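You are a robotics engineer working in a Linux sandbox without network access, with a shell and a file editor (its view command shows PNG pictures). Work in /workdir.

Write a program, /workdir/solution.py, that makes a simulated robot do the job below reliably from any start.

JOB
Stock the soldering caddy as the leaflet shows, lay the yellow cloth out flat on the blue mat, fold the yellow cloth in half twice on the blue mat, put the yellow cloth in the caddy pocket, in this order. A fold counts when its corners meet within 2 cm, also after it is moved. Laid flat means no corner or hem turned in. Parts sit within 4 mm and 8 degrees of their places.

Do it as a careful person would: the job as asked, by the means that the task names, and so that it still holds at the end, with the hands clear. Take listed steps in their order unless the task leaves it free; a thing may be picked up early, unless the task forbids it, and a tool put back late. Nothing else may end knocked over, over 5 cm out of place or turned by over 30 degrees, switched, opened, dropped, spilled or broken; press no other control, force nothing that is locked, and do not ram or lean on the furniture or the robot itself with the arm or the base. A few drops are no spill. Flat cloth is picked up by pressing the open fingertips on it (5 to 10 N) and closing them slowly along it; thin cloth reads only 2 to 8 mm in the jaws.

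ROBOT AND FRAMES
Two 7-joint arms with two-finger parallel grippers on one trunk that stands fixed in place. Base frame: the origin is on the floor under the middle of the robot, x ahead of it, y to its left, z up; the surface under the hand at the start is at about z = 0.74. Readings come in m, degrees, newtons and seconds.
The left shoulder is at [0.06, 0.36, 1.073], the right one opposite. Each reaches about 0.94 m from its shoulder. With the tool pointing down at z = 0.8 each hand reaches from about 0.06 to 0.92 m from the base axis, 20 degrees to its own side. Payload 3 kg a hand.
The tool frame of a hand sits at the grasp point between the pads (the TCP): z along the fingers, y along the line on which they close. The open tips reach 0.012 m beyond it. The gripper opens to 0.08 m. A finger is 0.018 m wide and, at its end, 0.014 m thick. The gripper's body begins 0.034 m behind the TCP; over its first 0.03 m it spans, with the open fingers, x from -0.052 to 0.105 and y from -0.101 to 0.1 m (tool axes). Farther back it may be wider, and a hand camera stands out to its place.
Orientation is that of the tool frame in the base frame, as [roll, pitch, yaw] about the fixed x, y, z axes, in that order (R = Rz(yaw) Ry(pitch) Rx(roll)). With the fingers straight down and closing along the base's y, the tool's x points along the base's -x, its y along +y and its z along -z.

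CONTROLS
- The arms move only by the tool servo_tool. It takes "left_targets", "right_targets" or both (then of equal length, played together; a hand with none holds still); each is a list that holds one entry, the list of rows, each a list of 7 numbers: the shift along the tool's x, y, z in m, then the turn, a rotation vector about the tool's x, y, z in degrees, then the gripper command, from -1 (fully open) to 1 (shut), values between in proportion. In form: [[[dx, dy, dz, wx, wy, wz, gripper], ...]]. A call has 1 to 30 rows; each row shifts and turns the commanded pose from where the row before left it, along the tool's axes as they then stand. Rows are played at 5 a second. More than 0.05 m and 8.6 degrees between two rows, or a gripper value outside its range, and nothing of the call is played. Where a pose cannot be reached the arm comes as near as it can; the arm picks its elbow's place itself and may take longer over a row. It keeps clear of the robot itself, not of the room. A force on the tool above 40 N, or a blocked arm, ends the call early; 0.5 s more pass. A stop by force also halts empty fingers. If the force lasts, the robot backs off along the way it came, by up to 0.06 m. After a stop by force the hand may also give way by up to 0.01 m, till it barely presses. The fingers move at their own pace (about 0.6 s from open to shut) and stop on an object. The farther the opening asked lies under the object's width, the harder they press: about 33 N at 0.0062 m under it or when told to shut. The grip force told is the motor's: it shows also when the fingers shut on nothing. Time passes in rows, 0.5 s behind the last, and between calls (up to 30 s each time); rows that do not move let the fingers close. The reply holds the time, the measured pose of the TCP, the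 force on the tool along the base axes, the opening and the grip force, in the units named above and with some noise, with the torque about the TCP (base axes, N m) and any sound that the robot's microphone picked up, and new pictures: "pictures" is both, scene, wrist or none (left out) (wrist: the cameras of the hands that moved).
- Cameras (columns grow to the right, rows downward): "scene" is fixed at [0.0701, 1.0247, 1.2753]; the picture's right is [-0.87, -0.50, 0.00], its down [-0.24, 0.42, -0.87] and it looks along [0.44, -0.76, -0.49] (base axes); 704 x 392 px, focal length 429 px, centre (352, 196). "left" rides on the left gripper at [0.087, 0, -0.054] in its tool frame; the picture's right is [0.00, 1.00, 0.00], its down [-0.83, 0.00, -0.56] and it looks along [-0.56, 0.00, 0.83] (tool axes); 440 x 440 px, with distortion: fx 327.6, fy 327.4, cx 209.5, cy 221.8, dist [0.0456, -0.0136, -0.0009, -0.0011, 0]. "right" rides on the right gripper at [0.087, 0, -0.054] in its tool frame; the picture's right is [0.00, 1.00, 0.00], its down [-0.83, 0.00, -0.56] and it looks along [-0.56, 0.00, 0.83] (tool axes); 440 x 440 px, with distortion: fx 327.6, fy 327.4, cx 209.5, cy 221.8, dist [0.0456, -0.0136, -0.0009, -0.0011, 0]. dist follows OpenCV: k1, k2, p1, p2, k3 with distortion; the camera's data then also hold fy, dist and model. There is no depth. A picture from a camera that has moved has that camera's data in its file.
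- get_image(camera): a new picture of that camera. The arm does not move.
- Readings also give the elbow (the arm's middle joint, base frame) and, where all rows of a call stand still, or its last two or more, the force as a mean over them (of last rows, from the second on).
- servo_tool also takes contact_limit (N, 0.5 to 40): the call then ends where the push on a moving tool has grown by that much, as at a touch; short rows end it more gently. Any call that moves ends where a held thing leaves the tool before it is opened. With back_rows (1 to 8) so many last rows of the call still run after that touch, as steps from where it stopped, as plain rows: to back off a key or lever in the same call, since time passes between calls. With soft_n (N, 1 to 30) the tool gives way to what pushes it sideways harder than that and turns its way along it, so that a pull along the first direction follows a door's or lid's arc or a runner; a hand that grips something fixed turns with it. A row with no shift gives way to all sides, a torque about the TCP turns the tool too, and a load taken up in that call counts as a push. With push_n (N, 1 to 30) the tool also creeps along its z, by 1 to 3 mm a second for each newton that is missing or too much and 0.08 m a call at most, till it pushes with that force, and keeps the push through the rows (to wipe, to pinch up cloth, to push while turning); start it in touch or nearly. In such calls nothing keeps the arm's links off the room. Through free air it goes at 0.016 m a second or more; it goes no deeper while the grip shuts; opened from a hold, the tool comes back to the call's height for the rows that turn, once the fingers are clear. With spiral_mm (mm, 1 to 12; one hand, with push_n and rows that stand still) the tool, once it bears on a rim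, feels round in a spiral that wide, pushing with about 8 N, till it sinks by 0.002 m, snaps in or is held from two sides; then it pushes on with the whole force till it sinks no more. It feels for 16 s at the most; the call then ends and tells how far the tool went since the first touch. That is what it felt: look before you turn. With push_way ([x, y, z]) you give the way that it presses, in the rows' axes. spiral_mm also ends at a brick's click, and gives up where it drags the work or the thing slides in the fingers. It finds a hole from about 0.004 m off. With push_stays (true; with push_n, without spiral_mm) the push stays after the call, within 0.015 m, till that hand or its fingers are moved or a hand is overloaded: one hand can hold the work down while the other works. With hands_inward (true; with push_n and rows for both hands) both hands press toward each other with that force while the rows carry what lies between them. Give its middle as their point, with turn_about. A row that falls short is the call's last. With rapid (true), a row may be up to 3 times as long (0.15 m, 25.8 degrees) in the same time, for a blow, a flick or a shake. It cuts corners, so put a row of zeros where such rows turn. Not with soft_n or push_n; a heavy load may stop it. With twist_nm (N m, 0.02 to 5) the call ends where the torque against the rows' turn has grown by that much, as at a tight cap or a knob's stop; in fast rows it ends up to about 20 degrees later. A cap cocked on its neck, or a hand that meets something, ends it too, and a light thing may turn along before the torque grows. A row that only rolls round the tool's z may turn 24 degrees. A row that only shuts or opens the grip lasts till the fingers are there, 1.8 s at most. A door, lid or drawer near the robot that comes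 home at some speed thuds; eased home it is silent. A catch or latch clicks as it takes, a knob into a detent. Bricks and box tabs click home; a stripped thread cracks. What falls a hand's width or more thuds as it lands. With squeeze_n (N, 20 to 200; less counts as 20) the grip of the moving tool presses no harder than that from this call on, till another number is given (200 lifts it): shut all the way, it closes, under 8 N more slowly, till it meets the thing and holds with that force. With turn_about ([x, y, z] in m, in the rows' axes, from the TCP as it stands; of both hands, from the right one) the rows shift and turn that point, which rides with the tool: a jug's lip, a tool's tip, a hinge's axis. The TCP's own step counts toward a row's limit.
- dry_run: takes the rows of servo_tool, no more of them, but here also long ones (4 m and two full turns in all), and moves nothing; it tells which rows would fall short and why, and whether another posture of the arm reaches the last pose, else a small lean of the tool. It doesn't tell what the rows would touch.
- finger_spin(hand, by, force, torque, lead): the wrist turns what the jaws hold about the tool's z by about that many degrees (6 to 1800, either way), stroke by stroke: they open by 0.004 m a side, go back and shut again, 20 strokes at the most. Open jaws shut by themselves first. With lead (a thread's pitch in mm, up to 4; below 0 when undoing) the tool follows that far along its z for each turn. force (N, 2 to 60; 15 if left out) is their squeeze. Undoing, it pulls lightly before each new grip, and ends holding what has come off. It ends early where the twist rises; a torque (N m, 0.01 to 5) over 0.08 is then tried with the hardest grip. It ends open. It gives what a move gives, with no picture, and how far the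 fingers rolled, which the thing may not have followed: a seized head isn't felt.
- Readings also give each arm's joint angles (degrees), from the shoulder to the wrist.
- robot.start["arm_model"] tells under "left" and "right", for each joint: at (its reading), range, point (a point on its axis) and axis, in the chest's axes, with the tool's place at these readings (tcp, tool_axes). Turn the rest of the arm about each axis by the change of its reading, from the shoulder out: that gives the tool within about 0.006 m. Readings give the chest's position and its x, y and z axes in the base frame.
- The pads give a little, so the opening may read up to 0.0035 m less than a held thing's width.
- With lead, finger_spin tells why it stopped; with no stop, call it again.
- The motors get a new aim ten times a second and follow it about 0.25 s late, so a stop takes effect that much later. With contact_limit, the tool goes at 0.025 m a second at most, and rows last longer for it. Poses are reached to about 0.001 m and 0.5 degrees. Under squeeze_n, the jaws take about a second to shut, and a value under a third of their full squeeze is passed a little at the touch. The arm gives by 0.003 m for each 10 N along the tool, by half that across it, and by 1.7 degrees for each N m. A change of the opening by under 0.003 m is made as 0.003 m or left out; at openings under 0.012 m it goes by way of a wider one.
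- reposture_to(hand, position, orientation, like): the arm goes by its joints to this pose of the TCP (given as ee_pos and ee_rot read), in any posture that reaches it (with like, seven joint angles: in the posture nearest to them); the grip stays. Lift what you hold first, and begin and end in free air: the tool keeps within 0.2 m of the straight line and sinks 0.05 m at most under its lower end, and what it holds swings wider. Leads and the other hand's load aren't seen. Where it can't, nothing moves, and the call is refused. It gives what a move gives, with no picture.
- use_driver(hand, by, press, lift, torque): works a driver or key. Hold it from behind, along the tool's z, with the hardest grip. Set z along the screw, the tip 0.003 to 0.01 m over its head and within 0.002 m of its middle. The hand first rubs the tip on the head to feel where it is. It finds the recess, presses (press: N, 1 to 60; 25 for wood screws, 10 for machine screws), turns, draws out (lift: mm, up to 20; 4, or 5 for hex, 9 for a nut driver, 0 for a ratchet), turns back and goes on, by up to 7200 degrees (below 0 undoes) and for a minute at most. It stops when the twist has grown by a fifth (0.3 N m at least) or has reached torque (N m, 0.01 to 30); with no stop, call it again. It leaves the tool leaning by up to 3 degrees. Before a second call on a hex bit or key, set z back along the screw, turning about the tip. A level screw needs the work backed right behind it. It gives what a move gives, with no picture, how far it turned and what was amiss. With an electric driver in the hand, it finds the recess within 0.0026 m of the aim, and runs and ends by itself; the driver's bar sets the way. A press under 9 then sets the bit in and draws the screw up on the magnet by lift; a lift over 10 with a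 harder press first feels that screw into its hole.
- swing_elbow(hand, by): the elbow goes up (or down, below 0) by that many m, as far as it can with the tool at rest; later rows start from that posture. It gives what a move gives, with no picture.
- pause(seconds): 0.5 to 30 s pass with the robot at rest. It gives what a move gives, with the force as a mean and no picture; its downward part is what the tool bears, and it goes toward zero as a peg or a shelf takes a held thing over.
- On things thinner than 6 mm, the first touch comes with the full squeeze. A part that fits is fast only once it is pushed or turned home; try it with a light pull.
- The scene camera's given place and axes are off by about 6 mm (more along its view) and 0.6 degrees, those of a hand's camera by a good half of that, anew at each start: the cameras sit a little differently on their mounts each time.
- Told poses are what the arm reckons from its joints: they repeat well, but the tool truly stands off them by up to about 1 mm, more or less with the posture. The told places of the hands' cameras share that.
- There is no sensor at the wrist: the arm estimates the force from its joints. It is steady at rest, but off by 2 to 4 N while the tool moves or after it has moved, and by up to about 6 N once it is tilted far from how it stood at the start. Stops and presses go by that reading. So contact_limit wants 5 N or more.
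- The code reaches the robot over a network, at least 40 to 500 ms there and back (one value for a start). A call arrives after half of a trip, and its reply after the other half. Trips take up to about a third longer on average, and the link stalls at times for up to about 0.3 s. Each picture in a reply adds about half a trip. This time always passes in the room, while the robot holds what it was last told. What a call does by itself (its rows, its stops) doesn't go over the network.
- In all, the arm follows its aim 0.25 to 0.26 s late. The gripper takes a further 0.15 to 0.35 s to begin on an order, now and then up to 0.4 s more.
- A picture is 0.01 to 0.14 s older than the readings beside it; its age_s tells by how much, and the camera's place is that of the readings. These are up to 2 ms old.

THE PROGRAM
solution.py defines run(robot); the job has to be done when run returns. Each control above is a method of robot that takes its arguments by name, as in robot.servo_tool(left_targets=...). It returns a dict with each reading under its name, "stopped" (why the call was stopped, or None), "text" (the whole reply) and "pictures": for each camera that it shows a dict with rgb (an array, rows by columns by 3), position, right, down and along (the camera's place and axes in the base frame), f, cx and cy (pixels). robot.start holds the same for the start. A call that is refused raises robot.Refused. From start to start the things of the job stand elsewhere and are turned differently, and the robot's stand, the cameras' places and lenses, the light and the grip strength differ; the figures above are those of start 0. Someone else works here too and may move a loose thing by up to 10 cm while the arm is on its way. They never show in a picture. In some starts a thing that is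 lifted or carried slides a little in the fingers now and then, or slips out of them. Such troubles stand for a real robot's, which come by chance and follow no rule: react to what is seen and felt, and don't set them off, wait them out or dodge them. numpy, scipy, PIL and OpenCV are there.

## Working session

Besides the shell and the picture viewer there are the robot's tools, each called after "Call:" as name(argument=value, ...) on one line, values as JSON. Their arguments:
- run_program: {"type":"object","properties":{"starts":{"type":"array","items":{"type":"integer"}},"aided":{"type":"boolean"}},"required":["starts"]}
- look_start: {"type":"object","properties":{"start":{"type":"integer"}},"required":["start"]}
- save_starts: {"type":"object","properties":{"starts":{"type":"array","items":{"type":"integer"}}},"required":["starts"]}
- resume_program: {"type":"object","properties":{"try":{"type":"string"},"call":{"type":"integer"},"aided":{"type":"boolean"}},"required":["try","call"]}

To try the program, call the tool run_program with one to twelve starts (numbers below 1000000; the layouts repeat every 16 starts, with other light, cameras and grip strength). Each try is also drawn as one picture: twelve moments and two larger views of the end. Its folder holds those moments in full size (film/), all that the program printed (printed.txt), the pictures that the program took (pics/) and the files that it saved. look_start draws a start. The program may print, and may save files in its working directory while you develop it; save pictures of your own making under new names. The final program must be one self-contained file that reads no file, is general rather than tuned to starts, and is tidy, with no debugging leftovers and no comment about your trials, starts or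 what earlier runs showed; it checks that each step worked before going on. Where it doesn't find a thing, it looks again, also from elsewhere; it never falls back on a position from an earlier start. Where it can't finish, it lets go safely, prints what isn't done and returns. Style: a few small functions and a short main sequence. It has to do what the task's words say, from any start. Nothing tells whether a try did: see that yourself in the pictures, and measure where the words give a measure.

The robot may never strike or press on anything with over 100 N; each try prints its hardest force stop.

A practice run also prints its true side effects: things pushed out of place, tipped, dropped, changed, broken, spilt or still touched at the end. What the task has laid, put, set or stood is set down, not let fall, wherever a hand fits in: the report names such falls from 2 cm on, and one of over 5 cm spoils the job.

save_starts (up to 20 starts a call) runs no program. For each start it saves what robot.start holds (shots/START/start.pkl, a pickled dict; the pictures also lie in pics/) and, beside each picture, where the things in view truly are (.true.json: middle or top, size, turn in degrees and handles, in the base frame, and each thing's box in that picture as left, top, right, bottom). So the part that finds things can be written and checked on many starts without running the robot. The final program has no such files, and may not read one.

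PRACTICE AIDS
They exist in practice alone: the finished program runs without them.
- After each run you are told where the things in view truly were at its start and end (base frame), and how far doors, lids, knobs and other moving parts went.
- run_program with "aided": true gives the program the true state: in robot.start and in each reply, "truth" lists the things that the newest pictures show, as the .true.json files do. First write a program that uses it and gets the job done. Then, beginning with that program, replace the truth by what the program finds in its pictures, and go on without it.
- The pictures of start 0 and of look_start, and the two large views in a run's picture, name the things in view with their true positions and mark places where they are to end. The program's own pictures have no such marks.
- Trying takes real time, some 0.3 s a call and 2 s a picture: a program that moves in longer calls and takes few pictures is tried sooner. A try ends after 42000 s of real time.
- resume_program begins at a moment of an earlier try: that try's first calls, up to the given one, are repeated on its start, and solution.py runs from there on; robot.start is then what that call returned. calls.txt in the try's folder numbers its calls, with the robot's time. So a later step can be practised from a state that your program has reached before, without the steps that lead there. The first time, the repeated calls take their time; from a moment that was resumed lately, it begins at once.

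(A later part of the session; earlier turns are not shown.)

```bash
cd /workdir && sed -n 330,715p src/f_cloth.py
```

```text
    yield 2 * (elbow_room(grips) - 0.04)
    yield from (g.margin(terrain) for g in grips)


def spread_margins(terrain, middle, u):
    grips = edge_grips(*corners_of(middle, u, SIDE, SIDE)[1:3], u)
    yield from carry_margins(terrain, grips, heading(u) + 90, [(middle - u * 0.11, 0.01, 0.06), (middle + u * 0.17, 0.27, 0.12)])


def flat_margins(terrain, middle, u):
    """The room for laying the open cloth, for taking its far edge and for taking its middle line."""
    corners = corners_of(middle, u, SIDE, SIDE)
    yield room_on_mat(terrain, corners)
    yield from grip_margins(terrain, sheet_grips(corners))
    yield from grip_margins(terrain, edge_grips(*corners[1:3], u))
    yield from spread_margins(terrain, middle, u)


def aslant_margins(terrain, middle, u):
    """The room for laying cloth that is held by its left corner only, and for taking its left hem then."""
    corners = corners_of(middle + across(u) * 0.04, u, SIDE, SIDE - 0.08)
    grips = edge_grips(corners[1], corners[0], across(u))
    yield room_on_mat(terrain, corners) + 0.01
    yield from (elbow_room(grips) - 0.095, (grips[1].stretch() + 0.18) / 3)
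    yield from grip_margins(terrain, grips)
    yield from spread_margins(terrain, middle, u)


def strip_margins(terrain, middle, u, flat):
    """The room for bringing the cloth from its flat place to a strip along u with its spine on the right, and for taking that up."""
    hem, spine = (middle + across(u) * side * SIDE / 4 for side in (1, -1))
    yield room_on_mat(terrain, corners_of(middle, u, SIDE, SIDE / 2))
    yield 0.075 - heading(u) / 1000
    yield from grip_margins(terrain, strip_grips(hem, spine))
    stages = [(hem + (spine - hem) * s, height, 0.05) for s, height in ((0, 0.11), (0.35, 0.07), (0.7, 0.03), (0.86, 0.008), (1, 0.008))]
    yield from carry_margins(terrain, sheet_grips(corners_of(*flat, SIDE, SIDE)), heading(u), stages)


def stack_margins(terrain, middle, u):
    """The room for laying the cloth folded twice, from far to near, and for taking it up again."""
    corners = corners_of(middle, u, SIDE / 2, SIDE / 2)
    yield room_on_mat(terrain, corners)
    yield from grip_margins(terrain, stack_grips(corners))
    grips = strip_grips(corners[:2].mean(0) - across(u) * 0.013, corners[2:].mean(0))
    yield from carry_margins(terrain, grips, heading(u) + 90, [(middle + u * 0.16, 0.14, 0.08), (middle - u * 0.06, 0.012, 0.03)])


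def best_place(terrain, headings, margins, ahead=0.21):
    """The middle and the direction that leave the most room."""
    best, most = None, -1.0
    for step in (0.02, 0.005):
        centre, angles = (best[0], heading(best[1]) + np.array([-3, 0, 3])) if best else (terrain.bench.corner + [ahead, -0.18], headings)
        for x, y, angle in itertools.product(*[range(-2, 3) if best else sorted(range(-4, 5), key=abs)] * 2, angles):
            place, least = (centre + step * np.array([x, y]), toward(angle)), 1.0
            for margin in margins(terrain, *place):
                least = min(least, margin)
                if least <= most:
                    break
            else:
                best, most = place, least
    log("  place", best[0] - terrain.bench.corner, heading(best[1]), np.round(list(margins(terrain, *best)), 3))  #DEV
    return best


# ---------------------------------------------------------------- the cloth: laying it flat

def leeway(rig):
    """What the checks of the cloth let pass beyond their limits; it grows as the time runs out."""
    return 0.018 * np.interp(rig.now["t"], [HURRY, TIME_UP], [0, 1]) ** 2


def tip_grips(shape, top_only):
    """One-hand grips at the outline's tips, by the edge or on the top layer, each with its tip."""
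    for i, hand, side in itertools.product(shape.tips or [0], HANDS, (1, -1)):
        out = shape.line(i - 15, i + 15)[1]
        if top_only:
            yield i, Ridge(hand, shape[i] - out * 0.045, out * side, 2, [0])
        else:
            yield i, Pinch(hand, shape[i] - out * 0.004, out, across(out) * side)


def draw_out(rig, bench, shape, grip):
    """Lifts the cloth with one hand and draws it out on the mat, so that a corner of it trails; tells where the hand was."""
    hand, row = grip.hand, min(0.29, 0.58 - bench.corner[0])
    end, way = (bench.corner + [row, -0.37], toward(-87)) if hand == "right" else (bench.corner + [row - 0.14, -0.07], toward(125))
    if not pinch_up(rig, [grip]):
        return grip.point
    R = tool(nearest(grip.yaw + heading(way) - heading(grip.normal), easy_yaw(hand, above(end, 0)), 180))
    back = max(s for s in np.arange(0.1, 0.34, 0.02) if s < 0.11 or reach_left(hand, above(end - way * s, 0.36)) > -0.1)
    rig.go({hand: [(above(grip.end, 0.08), None), in_reach(hand, above(shape.middle, 0.3), grip.R), in_reach(hand, above(end - way * back, 0.38), R)]})
    rig.move({hand: [in_reach(hand, above(end - way * back * s, z), R) for s, z in ((0.85, 0.31), (0.55, 0.19), (0.1, 0.045), (0, 0.03))]})
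    Carry(rig, [grip]).let_go(way, R[:2, 1] @ way * (grip.upright[:2, 1] @ grip.normal) < 0, 0.03)
    return end + way * BITE / 2


def sweep(rig, terrain, shape, tried):
    """Draws the cloth out by its best tip."""
    grips = []
    for i, grip in tip_grips(shape, shape.is_folded()):
        worth = shape.corner(i)[1] + 8 * norm(shape[i] - shape.middle) - sum(norm(shape[i] - p) < 0.06 for p in tried)
        worth += 0.2 * (grip.hand == "right") - abs(nearest(grip.yaw - easy_yaw(grip.hand, above(shape[i], 0)), 0)) / 1000
        grips.append((worth + 30 * min(grip.margin(terrain), 0) - 2 * (grip.margin(terrain) < 0) + 6 * min(grip.stretch(), 0), grip))
    grip = max(grips, key=lambda pair: pair[0])[1]
    log("  sweep", grip.hand, grip.point, shape.is_folded())  #DEV
    return tried[-2:] + [draw_out(rig, terrain.bench, shape, grip)]


def fetch_back(rig, terrain, shape):
    """Draws cloth that lies on the caddy or its board back onto the mat."""
    spots = [shape.middle + (point - shape.middle) * s for point in shape.ring[::20] for s in (0.2, 0.5, 0.7)]
    grips = [Ridge("right", spot, toward(yaw), 4, [0]) for spot in spots for yaw in (0, 45, 90)]
    for grip in grips:
        grip.floor = terrain.heights[terrain.cell(grip.point)] - MAT
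    log("  fetch back")  #DEV
    return [draw_out(rig, terrain.bench, shape, max(grips, key=lambda grip: grip.margin(terrain)))]


def beside(shape, tip, side):
    """The place on the outline next to a tip at which to grip it, and the outward normal there."""
    point, normal = shape.line(tip + 2 * side, tip + 14 * side)
    return point + across(normal) * side * (INSET - 0.016), normal


def spread_choices(shape):
    """Pairs of places on the outline to lift the cloth by, each with its worth; the first is at a corner, at best both are."""
    looks = {i: shape.corner(i)[1] for i in shape.tips}
    for i, s, k in itertools.product(shape.tips, (-1, 1), range(60, 200)):
        j = i + k * s
        length, other = norm(shape[j] - shape[i]), looks.get(j % len(shape.ring))
        if other is not None and -0.06 < length - SIDE < 0.015:
            doubt = 40 * shape.waviness(i, j) + 30 * abs(k * STEP - SIDE) + 200 * max(length - 0.29, 0)
            odds = np.exp(0.6 * (looks[i] + other) + 1.5 * shape.area / SIDE ** 2 - 0.2 - doubt)
            yield 3.5 * odds / (1 + odds) - 0.3, beside(shape, i, s), beside(shape, j, -s)
        elif k % 4 == 0 and 0.14 < length < 0.28 and shape.waviness(j - 14, j + 14) < 0.008:
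            worth = 1.5 * looks[i] - 2 * abs(length - 0.22) - 10 * shape.waviness(j - 14, j + 14)
            yield worth - 5 * shape.waviness(i, j), beside(shape, i, s), shape.line(j - 9, j + 9)


def plan_spread(terrain, shape, tried, least):
    """The best two grips that the hands can take, and the hand that has the corner; open cloth lies flatter if taken by a far edge."""
    plans, far = [], np.interp(shape.area / SIDE ** 2, [0.8, 0.88], [0.3, 2])
    for (worth, *places), hands in itertools.product(spread_choices(shape), (HANDS, HANDS[::-1])):
        apart = places[0][0] - places[1][0]
        grips = sorted((Pinch(h, *place, apart * s) for h, place, s in zip(hands, places, (-1, 1))), key=lambda g: g.hand)
        line = nearest(heading(grips[0].end - grips[1].end), 80)
        if -5 < line < 182:
            worth -= abs(line - 90) / 400 + sum(0.25 * (norm(g.point - p) < 0.05) for g in grips for p in tried)
            worth += 0.15 * (hands[0] == "left") + far * all(g.normal @ toward(line - 90) > 0 for g in grips)
            plans.append((worth + 4 * sum(min(g.stretch(), 0) for g in grips), grips, hands[0]))
    for worth, grips, lead in sorted(plans, key=lambda plan: -plan[0]):
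        if worth > least and min(g.margin(terrain) for g in grips) > -0.003 and elbow_room(grips) > 0.068:
            log("  plan", worth, lead, np.array([g.point for g in grips]), elbow_room(grips))  #DEV
            return grips, lead


def spread(rig, shape, places, tried, grips, lead):
    """Lifts the cloth with both hands till it hangs free, and lays it down from far to near."""
    if not pinch_up(rig, grips):
        return tried + [g.point for g in grips] * 2
    carry, (middle, u), length = Carry(rig, grips), places[0], SIDE - BITE
    carry.lift(shape.middle, middle + u * 0.1, length + 0.04, heading(u) + 90)
    carry.tighten(middle + u * 0.1, length + 0.04, heading(u) + 90, 0.07)
    rest = max(SIDE / 2 - INSET - carry.half - 0.015, 0)
    middle, u = places[bool(rest > 0 and lead == "left")]
    end, line = middle - u * (length - SIDE / 2) + across(u) * (rest if lead == "left" else -rest), heading(u) + 90
    length += min(rest, 0.025)
    carry.move([(end + u * (length - 0.03), length + 0.035, line)] * 3, 0.18)
    carry.lay(end + u * length, -u, length, line)
    carry.move([(end, 0.005, line)], 0.1)
    log("  laid flipped", carry.is_flipped(-u, line), "rest", rest, lead)  #DEV
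    carry.let_go(-u, carry.is_flipped(-u, line))
    return [rig.pose(hand)[0][:2] for hand in HANDS]


def wipe(rig, terrain, hand, corner, out, length):
    """Strokes a corner outward with shut fingertips, just clear of the mat."""
    stages = [(length, 0.13), (length, 0.03), (length, 0.012), (length, 0.0035), (0.012, 0.0035), (0.007, 0.0035), (0.007, 0.012)]
    strokes = []
    for yaw in heading(out) + np.arange(0, 360, 45):
        axes = [in_reach(hand, above(corner - out * back, 0.014), tool(yaw))[1] for back, _ in stages]
        poses = [(above(corner - out * back, height + tip_depth(R, 0)), R, 0) for (back, height), R in zip(stages, axes)]
        room = min(min(terrain.room_for_hand(pose[:2], 0), reach_left(hand, *pose[:2]) + 0.01, 0.015) for pose in poses[3:6])
        strokes.append((room - abs(nearest(yaw - easy_yaw(hand, poses[0][0]), 0)) / 20000, poses))
    room, poses = max(strokes, key=lambda stroke: stroke[0])
    log("  wipe", hand, corner, length, room)  #DEV
    if room > 0 and rig.go({hand: poses[:2]}):
        rig.move({hand: poses[2:]}, 0.06)
    rig.lift([hand], 0.14)


def smooth(rig, terrain, shape, u):
    """Wipes out the near corners where they are turned in; gives the shape as seen from right above it then."""
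    shape = look_at_cloth(rig, terrain.bench, shape.middle)
    corners = shape.corners(u)
    missing = shape.missing(corners)
    shape.flaw()  #DEV
    turned_in = [i for i in (3, 0) if 0.009 < missing[i] < 0.04]
    for i in turned_in:
        park(rig, terrain.bench, HANDS[i == 0])
        wipe(rig, terrain, HANDS[i == 3], corners[i], unit(corners[i] - shape.middle), 2 * missing[i] + 0.04)
    return look_at_cloth(rig, terrain.bench, shape.middle) if turned_in else shape


# Stages of bending a hem over and back: how far the hands have gone, how high they are, and how far their tips trail.
BENDING_OVER = [(0.005, 0.025, 0), (0.05, 0.055, 8), (0.1, 0.055, 18), (0.135, 0.03, 20), (0.165, 0.015, 18), (0.19, 0.009, 8),
                (0.2, 0.009, -5), (0.2, 0.009, -5), (0.185, 0.025, 0), (0.12, 0.065, 0), (0.05, 0.055, 0), (0.005, 0.025, 0)]


def uncurl(rig, terrain, left, right, u, lipped):
    """Takes the hem between two corners by its faces where it stands up; bends it over along u and lays it back; tells if it was plain."""
    along = unit(left - right)
    grips = itertools.compress([Lip("left", left, -u, -along), Lip("right", right, -u, along)], lipped)
    grips = [g for g in grips if terrain.room_for_hand(g.pressing(g.clear), g.wide) > 0.002]
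    if all(g.hand == "right" for g in grips):
        park(rig, terrain.bench, "left")
    held = take_by_faces(rig, grips) if grips else []
    plain = sum(rig.width(g.hand) < PLAIN for g in held) == sum(lipped)
    for g in set(grips) - set(held):
        back_off(rig, [g.hand])
        park(rig, terrain.bench, g.hand)
    if held:
        carry, way = Carry(rig, held), u if len(held) > 1 else 0.7 * u + 0.4 * held[0].inward
        side = np.sign(across(along) @ u)
        carry.move([(carry.start + way * s, height, carry.line, trail * side) for s, height, trail in BENDING_OVER]
                   + [(carry.start - u * 0.004, 0.017, carry.line)], 0.12)
        carry.let_go(np.zeros(2), False, 0.04)
    return plain


def flatten_corners(rig, terrain, shape, u):
    """Uncurls the corners that stand up, the far ones only of cloth that is flat else; gives the shape and the corners' heights then."""
    aims = np.ones(4)
    for look in range(4):
        corners, flat = shape.corners(u), shape.flaw() < 0.022
        heights = corner_heights(rig, terrain.bench, shape, corners)
        lipped = (heights > LIPS + min(0.001 * look, 0.002) + leeway(rig)) & (shape.missing(corners) < 0.016) & [True, flat, flat, True]
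        if look == 3 or not lipped.any() or (heights > aims)[lipped].any():
            break
        for ends, side in (([1, 2], -1), ([0, 3], 1)):
            plain = not lipped[ends].any() or uncurl(rig, terrain, *corners[ends], -across(unit(corners[ends[0]] - corners[ends[1]])) * side, lipped[ends])
            aims[ends] = heights[ends] + (0.005 if plain else -0.002)
        shape = look_at_cloth(rig, terrain.bench, shape.middle)
        if shape.flaw() > 0.022:
            break
    return shape, heights


def is_ready(terrain, shape, heights, u, slack):
    """Whether the cloth lies flat enough, and where the hands can fold it."""
    corners = shape.corners(u)
    short = shape.shortfalls(corners) - [0.012, 0.023, 0.012, 0.023]
    log("  gate", shape.flaw(), shape.shortfalls(corners), heights, slack, min(grip_margins(terrain, sheet_grips(corners))))  #DEV
    return max(shape.flaw() - 0.012, *short, *(heights - LIPS - 0.002)) < slack and min(grip_margins(terrain, sheet_grips(corners))) > -0.004


def lay_flat(rig, terrain, places):
    """Works the cloth open step by step; gives its corners once it lies flat where it can be folded."""
    tried, areas, slack, u = [], [], 0.0, places[0][1]
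    while rig.now["t"] < TIME_UP:
        shape = look_at_cloth(rig, terrain.bench)
        if shape.flaw() < 0.036:
            shape, heights = flatten_corners(rig, terrain, smooth(rig, terrain, shape, u), u)
            if is_ready(terrain, shape, heights, u, slack + leeway(rig)):
                return shape.corners(u)
            slack = min(slack + 0.001, 0.004)
        areas.append(shape.area / SIDE ** 2)
        stuck = len(areas) > 2 and max(areas[-2:]) < min(areas[-3] + 0.03, 0.8)
        plan = areas[-1] > 0.3 and len(areas) < 10 and not shape.is_folded() and plan_spread(terrain, shape, tried, 1.1 if stuck else -0.1)
        if plan:
            tried = spread(rig, shape, places, tried, *plan)
        elif shape.middle[1] > terrain.bench.corner[1] + 0.02:
            tried, areas = fetch_back(rig, terrain, look_at_cloth(rig, terrain.bench, terrain.bench.pocket, 0.02)), []
        else:
            tried, areas = sweep(rig, terrain, shape, tried), []
    raise Unfinished("the time ran out before the cloth was folded neatly")


# ---------------------------------------------------------------- the cloth: folding it

# Stages of laying the cloth down: how far the hands are ahead of the hems' place, how high, and how far their tips trail.
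FIRST_FOLD = (-0.053, 0.1375, 0), (-0.01, 0.1175, 0), (0.1005, 0.03, 0), (0.1275, 0.008, 0)
SECOND_FOLD = (-0.075, 0.1375, 0), (-0.035, 0.1175, 10), (0.07, 0.055, 26), (0.126, 0.036, 28), (0.124, 0.022, 15), (0.12, 0.012, 0)
STOWING = (-0.068, 0.157, 0), (-0.02, 0.145, 10), (0.04, 0.1, 24), (0.09, 0.07, 28), (0.128, 0.052, 28), (0.126, 0.038, 15), (0.123, 0.026, 0)


def drape(rig, grips, hem, way, stages):
    """Lifts the cloth by a ridge till its halves hang together, and drags them along a way as it lays them down."""
    carry, line = Carry(rig, grips), nearest(heading(way) + 90, 80, 180)
    start, height = hem + way * (stages[0][0] - 0.003), stages[0][1] + 0.008
    carry.lift(carry.start, start, height, line)
    carry.tighten(start, height, line, 0.06 * carry.half)
    gaps("hanging")  #DEV
    stages = [(hem + way * ahead, height, line, trail) for ahead, height, trail in stages]
    carry.move(stages[:3], 0.12)
    gaps("comb")  #DEV
    carry.move(stages[3:], 0.08, pictures=PICS)
    gaps("draped")  #DEV
    carry.let_go(way, False, 0.045)


def fold_once(rig, corners, place):
    """Folds the flat cloth into a strip; tells whether the hands got hold of it."""
    grips, (middle, u) = sheet_grips(corners), place
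    aimed(grips)  #DEV
    if not pinch_up(rig, grips):
        return False
    drape(rig, grips, middle + across(u) * SIDE / 4, -across(u), FIRST_FOLD)
    return True


def fold_again(rig, bench, strip, place):
    """Folds the strip into a square if its layers match; tells whether the hands got hold of both."""
    for attempt in range(2):
        shape = look_at_cloth(rig, bench, strip[0], 0.003)
        gaps("ONCE")  #DEV
        if shape.mismatch(strip[1], SIDE, SIDE / 2) > FOLDED_OFF + leeway(rig):
            return False
        corners, (middle, u) = shape.corners(strip[1]), place
        way = -across(unit(corners[1] - corners[0]))
        inside = corners[:2].mean(0) + way * SIDE / 4 + across(way) * STAGGER / 4
        grips = strip_grips(shape.edge(inside, -way), shape.edge(inside, way))
        if pinch_up(rig, grips):
            drape(rig, grips, middle + u * SIDE / 4, -u, SECOND_FOLD)
            return True
    return False


def take_stack(rig, corners, **options):
    """Takes the folded cloth by the faces of its spine; gives the grips if both hands hold it."""
    grips = stack_grips(corners, **options)
    if len(take_by_faces(rig, grips)) == 2 and max(rig.width(hand) for hand in HANDS) < JAMMED:
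        return grips
    back_off(rig, HANDS)


def lay_in_pocket(rig, bench, grips, middle):
    """Lifts the folded cloth and draws it into the pocket over the far rim, which combs its layers back."""
    carry, hem = Carry(rig, grips), bench.pocket + [0.07, -0.004]
    carry.lift(middle, hem - [STOWING[0][0], 0], 0.19, 90)
    gaps("carried")  #DEV
    carry.move([(hem - [ahead, 0], height, 90, trail) for ahead, height, trail in STOWING], 0.1, pictures=PICS)
    gaps("down")  #DEV
    carry.let_go(toward(180), False, 0.028)


def into_pocket(rig, bench, place):
    """Puts the cloth into the pocket if it is folded neatly; tells whether it lies there as neatly."""
    for attempt in range(3):
        shape = look_at_cloth(rig, bench, place[0], 0.005)
        gaps("TWICE")  #DEV
        if shape.mismatch(place[1], SIDE / 2, SIDE / 2) > FOLDED_OFF + leeway(rig):
            return False
        corners = shape.corners(place[1])
        if corner_heights(rig, bench, shape, corners, ["right"])[1] > OPEN_CORNER + leeway(rig):
            return False
        grips = take_stack(rig, corners, clear=0.002 - 0.002 * attempt)
        if grips:
            gaps("stack")  #DEV
            lay_in_pocket(rig, bench, grips, shape.middle)
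            shape = look_at_cloth(rig, bench, bench.pocket, HOLE_FLOOR - MAT + 0.005)
            gaps("POCKET")  #DEV
            log("  inside", abs(shape.ring - bench.pocket).max())  #DEV
            inside = abs(shape.ring - bench.pocket).max() < 0.108
            return inside and shape.mismatch(toward(0), SIDE / 2, SIDE / 2) < STOWED_OFF + leeway(rig)
    return False


def stow_cloth(rig, bench):
    """Lays the cloth flat, folds it twice and puts it into the pocket; begins anew where the layers don't match."""
    look_at_cloth(rig, bench)
    terrain = Terrain(bench, bench.solids(), 10)
    rig.keep_off = terrain.keep_off
    flat = best_place(terrain, range(0, 31, 5), flat_margins)
    aslant = best_place(terrain, range(10, 31, 10), aslant_margins)
    strip = best_place(terrain, range(35, 66, 5), functools.partial(strip_margins, flat=flat))
    stack = best_place(terrain, range(0, 41, 10), stack_margins, 0.27)
    while True:
        try:
            corners = lay_flat(rig, terrain, (flat, aslant))
            if fold_once(rig, corners, strip) and fold_again(rig, bench, strip, stack) and into_pocket(rig, bench, stack):
                return
        except Snagged:
            log("  SNAGGED", rig.now["t"])  #DEV
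            clear_hands(rig)
```

```bash
cd /workdir && cat src/e_shape.py src/g_main.py exp/watch.py exp/e31.py exp/dbg.py b.sh
```

```text
# ---------------------------------------------------------------- the cloth: its shape

SIDE = 0.295
STEP = 0.002


class Shape:
    """The cloth's outline on the mat as seen from an eye, counterclockwise in even steps, with its tips."""

    def __init__(self, points, eye):
        ring = np.r_[points, points[:1]]
        along = np.r_[0, np.cumsum(norm(np.diff(ring, axis=0)))]
        ring = np.stack([np.interp(np.arange(0, along[-1], STEP), along, c) for c in ring.T], 1)
        area = cv2.contourArea(ring.astype(np.float32), oriented=True)
        self.ring = ndimage.gaussian_filter1d(ring if area > 0 else ring[::-1], 0.7, axis=0, mode="wrap")
        self.area, self.middle, self.eye = abs(area), ring.mean(0), eye
        back, ahead = (np.roll(self.ring, k, 0) - self.ring for k in (12, -12))
        angle = (heading(back.T) - heading(ahead.T)) % 360
        self.tips = list(np.nonzero((angle == ndimage.minimum_filter1d(angle, 21, mode="wrap")) & (angle < 140))[0])

    def __getitem__(self, index):
        return self.ring[index % len(self.ring)]

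    def between(self, i, j):
        return self[np.arange(i, j + np.sign(j - i), np.sign(j - i))]

    def line(self, i, j):
        """A point of the outline between two indices, and the outward normal there."""
        points = self.between(min(i, j), max(i, j))
        half = len(points) // 2
        return points.mean(0), -across(unit(points[-half:].mean(0) - points[:half].mean(0)))

    def waviness(self, i, j):
        points = self.between(i, j)
        return abs((points - points[0]) @ across(unit(points[-1] - points[0]))).max()

    def corner(self, i):
        """Where the hems at a tip would meet, and how much (0 to 1) the tip looks like a flat corner."""
        (a, m), (b, n) = self.line(i - 28, i - 7), self.line(i + 7, i + 28)
        if abs(m @ n) > 0.8:
            return self[i], 0.0
        meet = np.linalg.solve([m, n], [a @ m, b @ n])
        missing = norm(self.between(i - 8, i + 8) - meet).min()
        wavy = sum(self.waviness(i + 2 * s, i + 55 * s) for s in (-1, 1))
        return meet, np.exp(-(m @ n / 0.33) ** 2 - (missing / 0.012) ** 2 - (wavy / 0.028) ** 2)

    def frame(self, u):
        """The rectangle that the hems lie on: its middle, its direction nearest to u, and its size along and across that."""
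        def misfit(x):
            return (abs((self.ring - x[:2]) @ np.c_[toward(x[2]), across(toward(x[2]))]) - x[3:] / 2).max(1)

        angle = nearest(cv2.minAreaRect(np.float32(self.ring * 1000))[2], heading(u), 90)
        x = np.r_[self.middle, angle, np.ptp(self.ring @ np.c_[toward(angle), across(toward(angle))], axis=0) - 0.005]
        for scale in (0.004, 0.0015):
            x = least_squares(misfit, x, loss="cauchy", f_scale=scale, x_scale=[1, 1, 400, 1, 1]).x
        return x[:2], toward(x[2]), x[3:]

    def corners(self, u):
        """Where the hems near each corner would meet, in the order of corners_of."""
        middle, u, size = self.frame(u)
        axes, found = np.c_[u, across(u)], []
        for corner in (corners_of(middle, u, *size) - middle) @ axes:
            inside = (corner - (self.ring - middle) @ axes) * np.sign(corner)
            hems = [inside[(abs(inside[:, 1 - k] - 0.04) < 0.027) & (inside[:, k] < 0.03), k] for k in (0, 1)]
            found.append(middle + axes @ (corner - np.sign(corner) * [np.percentile(np.r_[hem, 0.03], 30) for hem in hems]))
        return np.array(found)

    def missing(self, corners):
        return np.array([norm(self.ring - corner).min() for corner in corners])

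    def ends(self, corners):
        """The points of the outline that lie farthest toward the corners."""
        return self.ring[np.argmax(self.ring @ (corners - self.middle).T, 0)]

    def shortfalls(self, corners):
        """How much the left, the far, the right and the near hem lack."""
        return SIDE - norm(self.ends(corners) - np.roll(self.ends(corners), -1, 0))

    def flaw(self):
        """How much (m) a hem or a corner lacks at worst, if the cloth is to lie flat."""
        middle, u, size = self.frame(toward(0))
        missing = self.missing(self.corners(u))
        dent = (size / 2 - abs((self.ring - middle) @ np.c_[u, across(u)])).min(1).max()
        log("  flat?", round(self.area / SIDE ** 2, 3), size, np.round(missing, 3), dent)  #DEV
        return max(*missing, *abs(size - SIDE), 0.75 * dent, (1 - self.area / SIDE ** 2) * 0.22)

    def mismatch(self, u, deep, wide):
        """By how much (m) layers stand out at worst, if the cloth is to be folded to this size; a lack counts for less."""
        corners = self.corners(u)
        excess = norm(corners - np.roll(corners, -1, 0)) - [deep, wide, deep, wide]
        log("  folded?", (excess * 1000).round(1), "missing", (self.missing(corners) * 1000).round(), round(self.area / deep / wide, 3))  #DEV
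        return max(excess.max(), -excess.min() / 3, self.missing(corners).max() / 3, (1 - self.area / deep / wide) / 25)

    def is_folded(self):
        return self.area < 0.6 * SIDE ** 2 and self.area > 0.85 * np.prod(cv2.minAreaRect(np.float32(self.ring))[1])

    def edge(self, start, way):
        """Where the outline lies from a place in the cloth, going one way."""
        ahead = (abs((self.ring - start) @ across(way)) < 0.035) & ((self.ring - start) @ way > 0)
        return start + way * np.percentile((self.ring[ahead] - start) @ way, 40)


def corners_of(middle, u, deep, wide):
    """Near left, far left, far right and near right."""
    return np.array([middle + u * deep / 2 * a + across(u) * wide / 2 * b for a, b in ((-1, 1), (1, 1), (1, -1), (-1, -1))])


def park(rig, bench, hand):
    left_rest = above(np.maximum(bench.corner + [0.18, 0.42], [0.5, 0]), 0.28), tool(-60)
    rig.travel(hand, *(RIGHT_REST if hand == "right" else left_rest))


def camera_over(middle, height):
    """The right hand's pose for a look at a place, from as nearly above it as the arm reaches."""
    out = unit(middle - SHOULDER["right"][:2])
    for pitch in range(28, -1, -4):
        pose = camera_at(above(middle - out * height * np.tan(np.radians(28 - pitch)), height), max(heading(out), 20), pitch)
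        if reach_left("right", *pose) > 0.01:
            break
    return pose


def look_at_cloth(rig, bench, middle=None, height=0.002):
    """The cloth's shape, seen from above a place or over the whole free strip, failing that from elsewhere."""
    rig.lift(HANDS, 0.1)
    park(rig, bench, "left")
    wide = [camera_at(above(bench.corner + [0.075, y], 0.47), 0, 10) for y in (-0.2, 0.1, -0.35)]
    for pose in wide if middle is None else [camera_over(middle, 0.37 if height > 0.002 else 0.41)] + wide:
        rig.travel("right", *pose)
        view = bench.note(rig.view("right"))
        cl("state" if middle is None else "close")  #DEV
        outlines, _ = cv2.findContours(yellow(view).astype(np.uint8), cv2.RETR_EXTERNAL, cv2.CHAIN_APPROX_NONE)
        if any(cv2.contourArea(outline) > 1500 for outline in outlines):
            return Shape(view.on_level(max(outlines, key=cv2.contourArea)[:, 0], MAT + height)[:, :2], view.at)
    raise Unfinished("the cloth was not found")


def corner_heights(rig, bench, shape, corners, hands=HANDS):
    """How high the corners stand: as far up their lines of sight from above as a low view across the cloth shows yellow."""
    ends, ups, heights = shape.ends(corners), np.arange(0, 0.04, 0.0005), np.zeros(4)
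    for hand in hands:
        other, pair = ("right", [2, 3]) if hand == "left" else ("left", [0, 1])
        way = unit(corners[pair].mean(0) - shape.middle)
        park(rig, bench, other)
        rig.travel(hand, *in_reach(hand, *camera_at(above(shape.middle - way * 0.13, 0.14), heading(way), -24)))
        view = rig.view(hand)
        for i in pair:
            foot = above(ends[i] + unit(shape.middle - ends[i]) * 0.002, 0.002)
            sight = foot + np.outer(ups, (shape.eye - foot) / (shape.eye - foot)[2])
            seen = np.r_[0, ups[sample(yellow(view), view.pixels(sight)) > 0.5], 1]
            heights[i] = seen[np.argmax(np.diff(seen) > 0.004)]
    return heights
# ---------------------------------------------------------------- the job

def clear_hands(rig):
    """Sets down whatever the hands still hold, and takes them up."""
    holding = [hand for hand in HANDS if rig.opening[hand] < 0.015 and rig.width(hand) > EMPTY]
    if holding:
        rig.move({hand: [(above(rig.pose(hand)[0], 0.025), None)] for hand in holding}, 0.05, contact_limit=7)
        rig.play({hand: [(*rig.pose(hand), rig.width(hand) + 0.02)] * 3 for hand in holding})
    rig.lift(HANDS, CRUISE)


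def run(robot):
    rig, undone = Rig(robot), ["stocking the caddy", "laying out, folding and stowing the cloth"]
    try:
        bench = meet_bench(rig)
        stock(rig, bench)
        undone.pop(0)
        stow_cloth(rig, bench)
    except (Unfinished, robot.Refused) as why:
        print("Not done: %s (%s)." % ("; ".join(undone), why))
        clear_hands(rig)
KEPT=[]; _WAS={}
import pickle as _pk
_look,_heights,_note=look_at_cloth,corner_heights,note_truth
def note_truth(reply):
    _note(reply)
    for t in reply.get('truth') or []:
        if t['name']!='yellow cloth' and 'centre' in t and WATCH[0]:
            c=np.array(t['centre']); d=norm(c-_WAS.setdefault(t['name'],c))
            if d>.003: log('MOVED',t['name'],round(d*1000),'t',reply.get('t')); _WAS[t['name']]=c
WATCH=[0]
def keep(tag,view,shape,corners,pair):
    KEPT.append(0)
    if tag=="low": return
    _pk.dump(dict(tag=tag,shot=view.shot,at=view.at,R=view.R,fingers=view.fingers,ring=shape.ring,eye=shape.eye,middle=shape.middle,corners=corners,pair=pair,true=true() if 'yellow cloth' in TRUTH else None),open('keep%03d.pkl'%len(KEPT),'wb'))
def peek(rig,bench,shape,u):
    c=shape.corners(u); out=unit(c[1]-SHOULDER['right'][:2]); keep('top',rig.view('right'),shape,c,[1])
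    rig.travel('right',*in_reach('right',*camera_at(above(c[1]-out*.05,.2),max(heading(out),20),22))); keep('peek',rig.view('right'),shape,c,[1]); log('PEEK',len(KEPT))
def corner_heights(rig,bench,shape,corners,hands=HANDS):
    h=_heights(rig,bench,shape,corners,hands); t=true()
    if len(hands)==1: log('OPENCORNER',(h*1000).round(1),'true',((t[:,2]-MAT)*1000).round()); return h
    z=np.array([t[np.argmin(norm(t[:,:2]-c)),2]-MAT for c in corners])
    log('HEIGHTS',len(KEPT),(h*1000).round().astype(int),'true',(z*1000).round().astype(int),'t',rig.now['t']); return h
def look_at_cloth(rig,bench,middle=None,height=.002):
    if middle is None and (rig.now['t']>T_END or _time.time()-_T0>WALL): raise Unfinished('time')
    return _look(rig,bench,middle,height)
def run(robot):
    import traceback
    rig=Rig(robot); note_truth(robot.start); bench=meet_bench(rig)
    log('SETUP',START,(bench.caddy[0].round(4).tolist(),rig.mount['left'].round(4).tolist(),rig.mount['right'].round(4).tolist()))
    if not STOCK:
        for p in bench.parts: p.pose=bench.seat(p,90)
    for step in (stock,stow_cloth)[not STOCK:]:
        WATCH[0]=step is stow_cloth
        try: step(rig,bench); print(step.__name__,'done',rig.now['t'])
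        except Unfinished as why: print('UNFINISHED',why); clear_hands(rig)
        except Exception: log(traceback.format_exc()); print('CRASH',step.__name__); clear_hands(rig)
        say(rig,'END '+step.__name__)
PICS='none'; T_END=3200; WALL=6000; STOCK=1
_pocket=into_pocket
def into_pocket(rig,bench,place):
    ok=_pocket(rig,bench,place); log('RESULT',ok,rig.now['t'])
    if ok and (rig.now['t']>T_END-900 or _time.time()-_T0>WALL-1800): return True
    return False
import time as _time, os as _os
_T0=_time.time()
_LOG=open('log.txt','w')
try: START=int(_os.getcwd().split('start')[-1])
except Exception: START=0
VAR=START//16
TRUTH={}
def log(*a):
    print(*[np.round(x,4).tolist() if isinstance(x,(np.ndarray,np.floating,float)) else x for x in a],file=_LOG,flush=True)
def note_truth(reply):
    for t in reply.get('truth') or []: TRUTH[t['name']]=t
def say(rig, tag, hands=HANDS):
    n=rig.now
    log(tag, 't',n['t'], 'real %.0f'%(_time.time()-_T0), *[f"| {h[0]} {n[h+'_ee_pos']} F {n[h+'_ft_force']} w {n[h+'_grip_width']}" for h in hands])
def cl(tag):
    c=TRUTH.get('yellow cloth')
    if c: log(tag,c['own_corners'],'open',c['lies_open'],'top',c['top_z'],{k:v for k,v in c.items() if k not in ('name','centre','corners','own_corners','lies_open','top_z','box')} or '')
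TN={'mask bottle':'solder mask bottle','tinner pot':'tip tinner pot','paste jar':'solder paste jar'}
def tell(part, text):
    t=TRUTH.get(TN.get(part.name,part.name))
    if not part.pose: return log('  ',part.name,text,'NOT FOUND',t and t['centre'])
    log('  ',part.name,text,'at',part.pose[0].round(3),'tilt %.0f'%part.tilt(),*(['err',((part.pose[0]-t['centre'])*1000).round(1),'true tilt',t['tilt']] if t else []))
def true(): return np.array(TRUTH['yellow cloth']['own_corners'])
def gaps(tag):
    if 'yellow cloth' not in TRUTH: return
    c=true(); t=TRUTH['yellow cloth']; log(tag,'gaps',(np.sort([norm(c[i]-c[j]) for i in range(4) for j in range(i)])*1000).round().astype(int),'xy',(c[:,:2]*1000).round().astype(int),'z',((c[:,2]-MAT)*1000).round().astype(int),'top',round((t['top_z']-MAT)*1000),'open',t['lies_open'])
def aimed(grips):
    if 'yellow cloth' not in TRUTH: return
    c=true()[:,:2]; v=unit(grips[0].point-grips[1].point); u=-across(v); q=(c-grips[0].point)@np.c_[u,v]; o=np.argsort(-q[:,1])
    log('AIM off',np.round([-1000*q[o[:2],0].mean(),-1000*q[o[2:],0].mean()],1),'len',np.round(1000*abs(q[o[::2],0]-q[o[1::2],0])),'z',((true()[o,2]-MAT)*1000).round(),'w',grips[0].wide,'open',TRUTH['yellow cloth']['lies_open'])
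#!/bin/bash
./build.sh src/a_core.py src/b_view.py exp/dbg.py src/c_parts.py src/d_find.py src/d_bench.py src/d_stock.py src/e_shape.py src/f_cloth.py src/g_main.py "$@"
```

```bash
cd /workdir && cat t_g5.py | head -50; python3 t_g5.py TWICE 052; python3 t_g5.py POCKET 052
```

```text
# gate features vs truth. t_g5.py TAG RUNS
import sys,re,glob,numpy as np
R=[]
for run in sys.argv[2:]:
  for f in sorted(glob.glob(f'runs/{run}_start*/log.txt')):
    cur=None
    for l in open(f):
        if l.startswith(sys.argv[1]+' gaps'): cur=l
        elif l.startswith('state'): cur=None
        elif cur and l.startswith('  folded?'):
            xy=np.array(eval(re.search(r'xy (\[\[.*?\]\])',cur)[1])); g=eval(re.search(r'gaps (\[.*?\])',cur)[1]); d=np.sort([np.linalg.norm(xy[i]-xy[j]) for i in range(4) for j in range(i)])
            e,m=map(lambda s:np.array(eval(s)),re.findall(r'\[.*?\]',l)); k=1 if sys.argv[1]=='ONCE' else -1; a=float(l.split()[-1])
            R.append((g[k],'%s 3D %2d xy %2d  mis %4.1f ex %s miss %s area %.3f top %s'%(f[5:8]+f[14:17],g[k],d[k],max(e.max(),-e.min()/3,m.max()/3,(1-a)*40),e.round().astype(int),m.astype(int),a,cur.split('top ')[1].split()[0]))); cur=None
for g,s in sorted(R): print(s)
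052807 3D 11 xy 10  mis  4.6 ex [ 5  0  4 -2] miss [6 4 3 5] area 1.006 top 16
052813 3D 15 xy 13  mis  4.6 ex [4 2 5 1] miss [5 5 0 8] area 1.027 top 22
052814 3D 16 xy 14  mis  4.0 ex [ 4  1  4 -2] miss [3 3 2 5] area 1.016 top 21
052803 3D 18 xy 17  mis  6.2 ex [6 4 6 0] miss [6 3 5 7] area 1.035 top 24
052806 3D 18 xy 17  mis  6.5 ex [2 6 2 0] miss [5 7 2 5] area 1.019 top 23
052810 3D 18 xy 17  mis  6.3 ex [ 3  5  6 -1] miss [ 5  9  2 10] area 1.023 top 24
052801 3D 19 xy 17  mis  5.7 ex [ 6  2  6 -3] miss [4 4 6 6] area 1.019 top 20
052805 3D 19 xy 18  mis  4.6 ex [4 3 5 2] miss [6 4 2 6] area 1.035 top 23
052810 3D 19 xy 12  mis  4.2 ex [ 4  1  3 -2] miss [5 3 2 9] area 1.006 top 19
052801 3D 20 xy 19  mis  2.4 ex [ 2  2  2 -1] miss [5 3 4 7] area 1.001 top 22
052813 3D 20 xy 15  mis  6.8 ex [5 2 7 0] miss [5 4 3 9] area 1.033 top 26
052801 3D 21 xy 19  mis  3.8 ex [ 3  1  4 -1] miss [5 3 4 8] area 1.007 top 24
052805 3D 21 xy 19  mis  5.2 ex [4 1 5 0] miss [5 3 3 6] area 1.027 top 16
052802 3D 22 xy 20  mis  4.6 ex [ 5  2  4 -1] miss [5 6 4 7] area 1.015 top 22
052810 3D 22 xy 21  mis  6.8 ex [ 5  3  7 -1] miss [ 6  5  5 10] area 1.019 top 26
052814 3D 23 xy 17  mis  3.7 ex [ 3  3  3 -3] miss [ 6  2  6 11] area 1.000 top 28
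052814 3D 23 xy 21  mis  4.9 ex [ 5  2  4 -2] miss [4 8 3 6] area 1.017 top 24
052805 3D 24 xy 21  mis  3.3 ex [3 0 3 2] miss [7 3 2 5] area 1.017 top 16
052806 3D 24 xy 16  mis  2.9 ex [ 2  2  3 -2] miss [3 6 2 6] area 1.006 top 21
052802 3D 25 xy 13  mis  5.5 ex [6 1 5 0] miss [ 5 10  4  4] area 1.021 top 26
052805 3D 26 xy 26  mis  5.1 ex [5 4 5 0] miss [5 2 7 5] area 1.027 top 27
052809 3D 26 xy 23  mis  5.7 ex [ 6  2  5 -4] miss [ 5  1  3 10] area 1.011 top 25
052801 3D 27 xy 25  mis  7.0 ex [6 7 5 1] miss [9 2 7 6] area 1.045 top 19
052801 3D 28 xy 26  mis  6.9 ex [7 6 6 0] miss [8 2 7 8] area 1.044 top 20
052803 3D 28 xy 27  mis 15.5 ex [ 2 16  4  7] miss [ 3  3 18  9] area 1.050 top 28
052807 3D 31 xy 23  mis  4.3 ex [ 4 -1  4 -2] miss [ 4  2  2 11] area 1.007 top 26
052801 3D 32 xy 31  mis 12.0 ex [12  1  9  0] miss [ 6  9 10  8] area 1.045 top 31
052805 3D 35 xy 34  mis 13.9 ex [14  7 13  5] miss [16 15  2 13] area 1.092 top 28
052811 3D 35 xy 35  mis 12.8 ex [13  3  7  2] miss [11 11  4  8] area 1.059 top 26
052802 3D 41 xy 41  mis 17.1 ex [ 3 17 12  8] miss [ 3  5 16 13] area 1.076 top 30
052807 3D  9 xy  8  mis  8.4 ex [8 6 8 4] miss [5 6 2 6] area 1.075 top 29
052805 3D 14 xy 13  mis  6.3 ex [6 6 6 5] miss [7 3 1 5] area 1.067 top 32
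052813 3D 14 xy 12  mis  8.4 ex [8 8 8 6] miss [5 5 3 7] area 1.089 top 32
052801 3D 15 xy 11  mis  4.4 ex [3 4 4 4] miss [5 2 2 5] area 1.043 top 30
052810 3D 15 xy  9  mis  7.3 ex [7 5 7 4] miss [5 7 3 5] area 1.068 top 29
052813 3D 16 xy 14  mis 10.0 ex [ 8  6 10  6] miss [5 4 2 7] area 1.094 top 35
052803 3D 17 xy 15  mis  7.6 ex [8 4 8 4] miss [8 3 2 4] area 1.063 top 36
052805 3D 17 xy 15  mis  7.2 ex [7 4 6 4] miss [6 1 2 3] area 1.067 top 34
052810 3D 17 xy 10  mis  7.4 ex [7 6 7 5] miss [6 5 2 7] area 1.073 top 33
052805 3D 18 xy 15  mis 10.6 ex [11  4  8  4] miss [7 3 2 6] area 1.083 top 31
052810 3D 18 xy 17  mis  8.3 ex [7 8 7 4] miss [4 7 2 8] area 1.077 top 38
052814 3D 19 xy 17  mis  8.3 ex [7 8 5 3] miss [4 6 2 6] area 1.063 top 32
052802 3D 20 xy 19  mis  7.4 ex [7 7 4 5] miss [6 4 3 5] area 1.066 top 37
052814 3D 20 xy 19  mis  7.3 ex [7 5 6 4] miss [6 6 2 9] area 1.060 top 40
052806 3D 21 xy 16  mis 10.6 ex [ 5 11  6  4] miss [ 6  6  1 13] area 1.063 top 41
052801 3D 24 xy 22  mis  7.4 ex [7 4 4 4] miss [7 1 2 3] area 1.061 top 35
052814 3D 24 xy 18  mis  5.2 ex [5 5 4 2] miss [7 4 3 7] area 1.037 top 41
```

```bash
cd /workdir && cat t_off3.py; cat t_track2.py; cat t_why3.py; python3 t_why3.py 051 052
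```

```text
import subprocess,re,numpy as np,glob,itertools
def gap(a): return np.linalg.norm(a[:,:,None]-a[:,None,:],axis=0).max()
rows=[]
for run in ('050','051'):
    st=[f[-3:] for f in sorted(glob.glob(f'runs/{run}_start*'))]
    for l in subprocess.run(['python3','t_track2.py',run]+st,capture_output=True,text=True).stdout.split('\n'):
        w=l.split()
        if w and w[0].isdigit(): cur={'s':w[0],'flat':l[4:]}
        if w and w[0] in('TWICE','POCKET'):
            a=np.array([eval(x) for x in re.findall(r'\[.*?\]',l)],float); a[0]+=[-2.5,-2.5,2.5,2.5]
            if w[0] not in cur and w[0]=='TWICE': rows.append(cur)
            cur[w[0]]=a
for c in sorted(rows,key=lambda c:c['TWICE'][2].max()):
    a=c['TWICE']; p=c.get('POCKET')
    print(c['s'],c['flat'].ljust(14),'z',a[2].astype(int),'3D %2d xy %2d'%(gap(a),gap(a[:2])),'' if p is None else '| P %2d xy %2d z %d'%(gap(p),gap(p[:2]),p[2].max()))
# layers through fold 2 and the pocket, relative to the inner layers. t_track2.py RUN starts
import sys,re,numpy as np
def P(l): return np.c_[np.array(eval(re.search(r' xy (\[\[.*?\]\])',l)[1])),eval(re.search(r' z (\[.*?\])',l)[1])].astype(float)
for s in sys.argv[2:]:
    L=open('runs/%s_start%s/log.txt'%(sys.argv[1],s)).read().split('\n'); flat=None; on=False
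    for l in L:
        if l.startswith('close'):
            c=np.array(eval(l[6:l.index(' open')]))
            if float(l.split('open ')[1].split()[0])>.85: flat=(c-[0,0,.74])*1000; on=False
        if l.startswith('ONCE'):
            q=flat-flat.mean(0); o=[int(np.argmax(q[:,:2]@d)) for d in ((-1,.8),(.8,1),(1,-.8),(-.8,-1))]; on=True; print(s,flat[o,2].round().astype(int))
        elif on and l.startswith(('hanging','draped','pull gaps','comb','regrip gaps','TWICE','POCKET','stack gaps','down','carried')):
            c=P(l)[o]; h=0
            if not l.startswith(('POCKET','down','carried','comb')): h=np.radians(float([k for k in L if k.startswith('  place')][-1].split('] ')[1].split()[0]))
            A=np.array([[np.cos(h),-np.sin(h)],[np.sin(h),np.cos(h)]]); q=np.c_[(c[:,:2]-c[1:3,:2].mean(0))@A,c[:,2]-(c[1:3,2].mean() if l.startswith(('hang','carr','pull')) else 0)].round().astype(int)
            print('   %-8s'%l.split()[0],*[k+str(q[:,i].tolist()).replace(', ',',').ljust(18) for i,k in enumerate('uvz')])
import sys,re,glob,numpy as np,collections
W=[];U=[];HH=[]
for run in sys.argv[1:]:
  for f in sorted(glob.glob(f'runs/{run}_start*/log.txt')):
    L=open(f).read().split('\n'); last=None; ops=[]; H=None
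    for i,l in enumerate(L):
        if l.startswith('state'): last=None; ops=[]
        elif l.startswith('close') and 'flat?' in L[i+1]:
            c=np.array(eval(l[6:l.index(' open')])); m=np.array(eval(re.findall(r'\[.*?\]',L[i+1])[1]))*1000
            q=c[:,:2]-c[:,:2].mean(0); o=[int(np.argmax(q@d)) for d in ((-1,.8),(.8,1),(1,-.8),(-.8,-1))]; z=(c[o,2]-.74)*1000; c=c[o]
            for kind,p,w in ops:
                k=int(np.argmin(np.linalg.norm(last[2][:,:2]-p[:2],axis=1))); (W if kind=='w' else U).append((k,last[0][k],last[1][k],m[k],z[k],w))
            last=(m,z,c); ops=[]
        elif l.startswith('  wipe') and last: ops.append(('w',np.array(eval(re.search(r'\[.*?\]',l)[0])),0))
        elif l.startswith('HEIGHTS') and last:
            h=eval(re.findall(r'\[.*?\]',l)[0]); HH+=[(k,h[k],last[1][k],last[0][k]) for k in range(4)]
        elif l.startswith('lip grip 1') and last: ops+=[('u',np.array(eval(x[0])),float(x[1])*1e4) for x in re.findall(r'\| \w (\[.*?\]).*? w ([0-9.]+)',l)]
def tab(name,A):
    A=np.array(A); print(name)
    for zl,zh in ((-30,2.5),(2.5,8.5),(8.5,13.5),(13.5,50)):
        for ml,mh in ((0,8.5),(8.5,12.5),(12.5,17.5),(17.5,50)):
            a=A[(A[:,2]>zl)&(A[:,2]<zh)&(A[:,1]>ml)&(A[:,1]<mh)]
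            if len(a): print('  z %d-%d miss %d-%d n%d: miss'%(zl,zh,ml,mh,len(a)),np.percentile(a[:,3],[25,50,75]).round(),'z',np.percentile(a[:,4],[25,50,75]).round(),'w',np.percentile(a[:,5],[25,50,75]).round())
tab('wipe',W); tab('uncurl',U)
A=np.array(HH)
for far in (0,1):
  for ml,mh in ((0,8.5),(8.5,50)):
    print('far',far,'miss',ml,' '.join('h%d-%d: %d/%d'%(a,b,(s:=A[(np.isin(A[:,0],(1,2))==far)&(A[:,3]>ml)&(A[:,3]<mh)&(A[:,1]>=a)&(A[:,1]<b)])[:,2].__gt__(5).sum(),len(s)) for a,b in ((0,5),(5,8),(8,11),(11,14),(14,40))))
wipe
  z -30-2 miss 8-12 n12: miss [ 9. 11. 12.] z [1. 1. 1.] w [0. 0. 0.]
  z -30-2 miss 12-17 n21: miss [13. 18. 19.] z [1. 1. 1.] w [0. 0. 0.]
  z -30-2 miss 17-50 n20: miss [18. 19. 20.] z [-4.  1.  1.] w [0. 0. 0.]
  z 2-8 miss 8-12 n11: miss [10. 11. 12.] z [2. 3. 4.] w [0. 0. 0.]
  z 2-8 miss 12-17 n12: miss [16. 19. 20.] z [1. 1. 3.] w [0. 0. 0.]
  z 2-8 miss 17-50 n6: miss [18. 22. 24.] z [2. 7. 7.] w [0. 0. 0.]
  z 8-13 miss 8-12 n5: miss [ 8. 18. 19.] z [3. 6. 7.] w [0. 0. 0.]
  z 8-13 miss 12-17 n6: miss [16. 18. 19.] z [3. 5. 7.] w [0. 0. 0.]
  z 8-13 miss 17-50 n5: miss [20. 20. 22.] z [8. 9. 9.] w [0. 0. 0.]
  z 13-50 miss 8-12 n9: miss [5. 6. 8.] z [13. 15. 18.] w [0. 0. 0.]
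  z 13-50 miss 12-17 n6: miss [ 4.  6. 11.] z [12. 16. 16.] w [0. 0. 0.]
  z 13-50 miss 17-50 n7: miss [ 4.  9. 10.] z [ 4.  9. 20.] w [0. 0. 0.]
uncurl
  z -30-2 miss 0-8 n58: miss [1. 3. 5.] z [1. 1. 2.] w [22. 23. 27.]
  z -30-2 miss 8-12 n22: miss [10. 11. 13.] z [1. 1. 1.] w [18. 19. 24.]
  z -30-2 miss 12-17 n12: miss [12. 13. 14.] z [1. 1. 1.] w [19. 21. 22.]
  z 2-8 miss 0-8 n25: miss [1. 3. 6.] z [2. 4. 6.] w [17. 22. 24.]
  z 2-8 miss 8-12 n4: miss [10. 10. 12.] z [ 4.  7. 10.] w [17. 21. 24.]
  z 2-8 miss 12-17 n5: miss [ 6. 10. 11.] z [1. 1. 1.] w [19. 20. 23.]
  z 8-13 miss 0-8 n86: miss [1. 2. 4.] z [ 5.  7. 10.] w [17. 19. 19.]
  z 8-13 miss 8-12 n5: miss [7. 9. 9.] z [ 8.  9. 10.] w [0. 0. 0.]
  z 8-13 miss 12-17 n2: miss [12. 12. 12.] z [ 5.  8. 11.] w [ 7. 14. 22.]
  z 13-50 miss 0-8 n125: miss [1. 2. 3.] z [ 7. 10. 14.] w [17. 18. 19.]
  z 13-50 miss 8-12 n9: miss [3. 4. 9.] z [ 9. 10. 12.] w [17. 17. 19.]
  z 13-50 miss 12-17 n5: miss [3. 5. 5.] z [13. 16. 21.] w [17. 18. 20.]
far 0 miss 0 h0-5: 58/226 h5-8: 128/166 h8-11: 157/191 h11-14: 65/101 h14-40: 58/82
far 0 miss 8.5 h0-5: 5/49 h5-8: 14/59 h8-11: 27/83 h11-14: 4/20 h14-40: 5/14
far 1 miss 0 h0-5: 48/379 h5-8: 109/124 h8-11: 119/125 h11-14: 71/83 h14-40: 48/53
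far 1 miss 8.5 h0-5: 8/22 h5-8: 32/66 h8-11: 54/82 h11-14: 31/50 h14-40: 26/38
```

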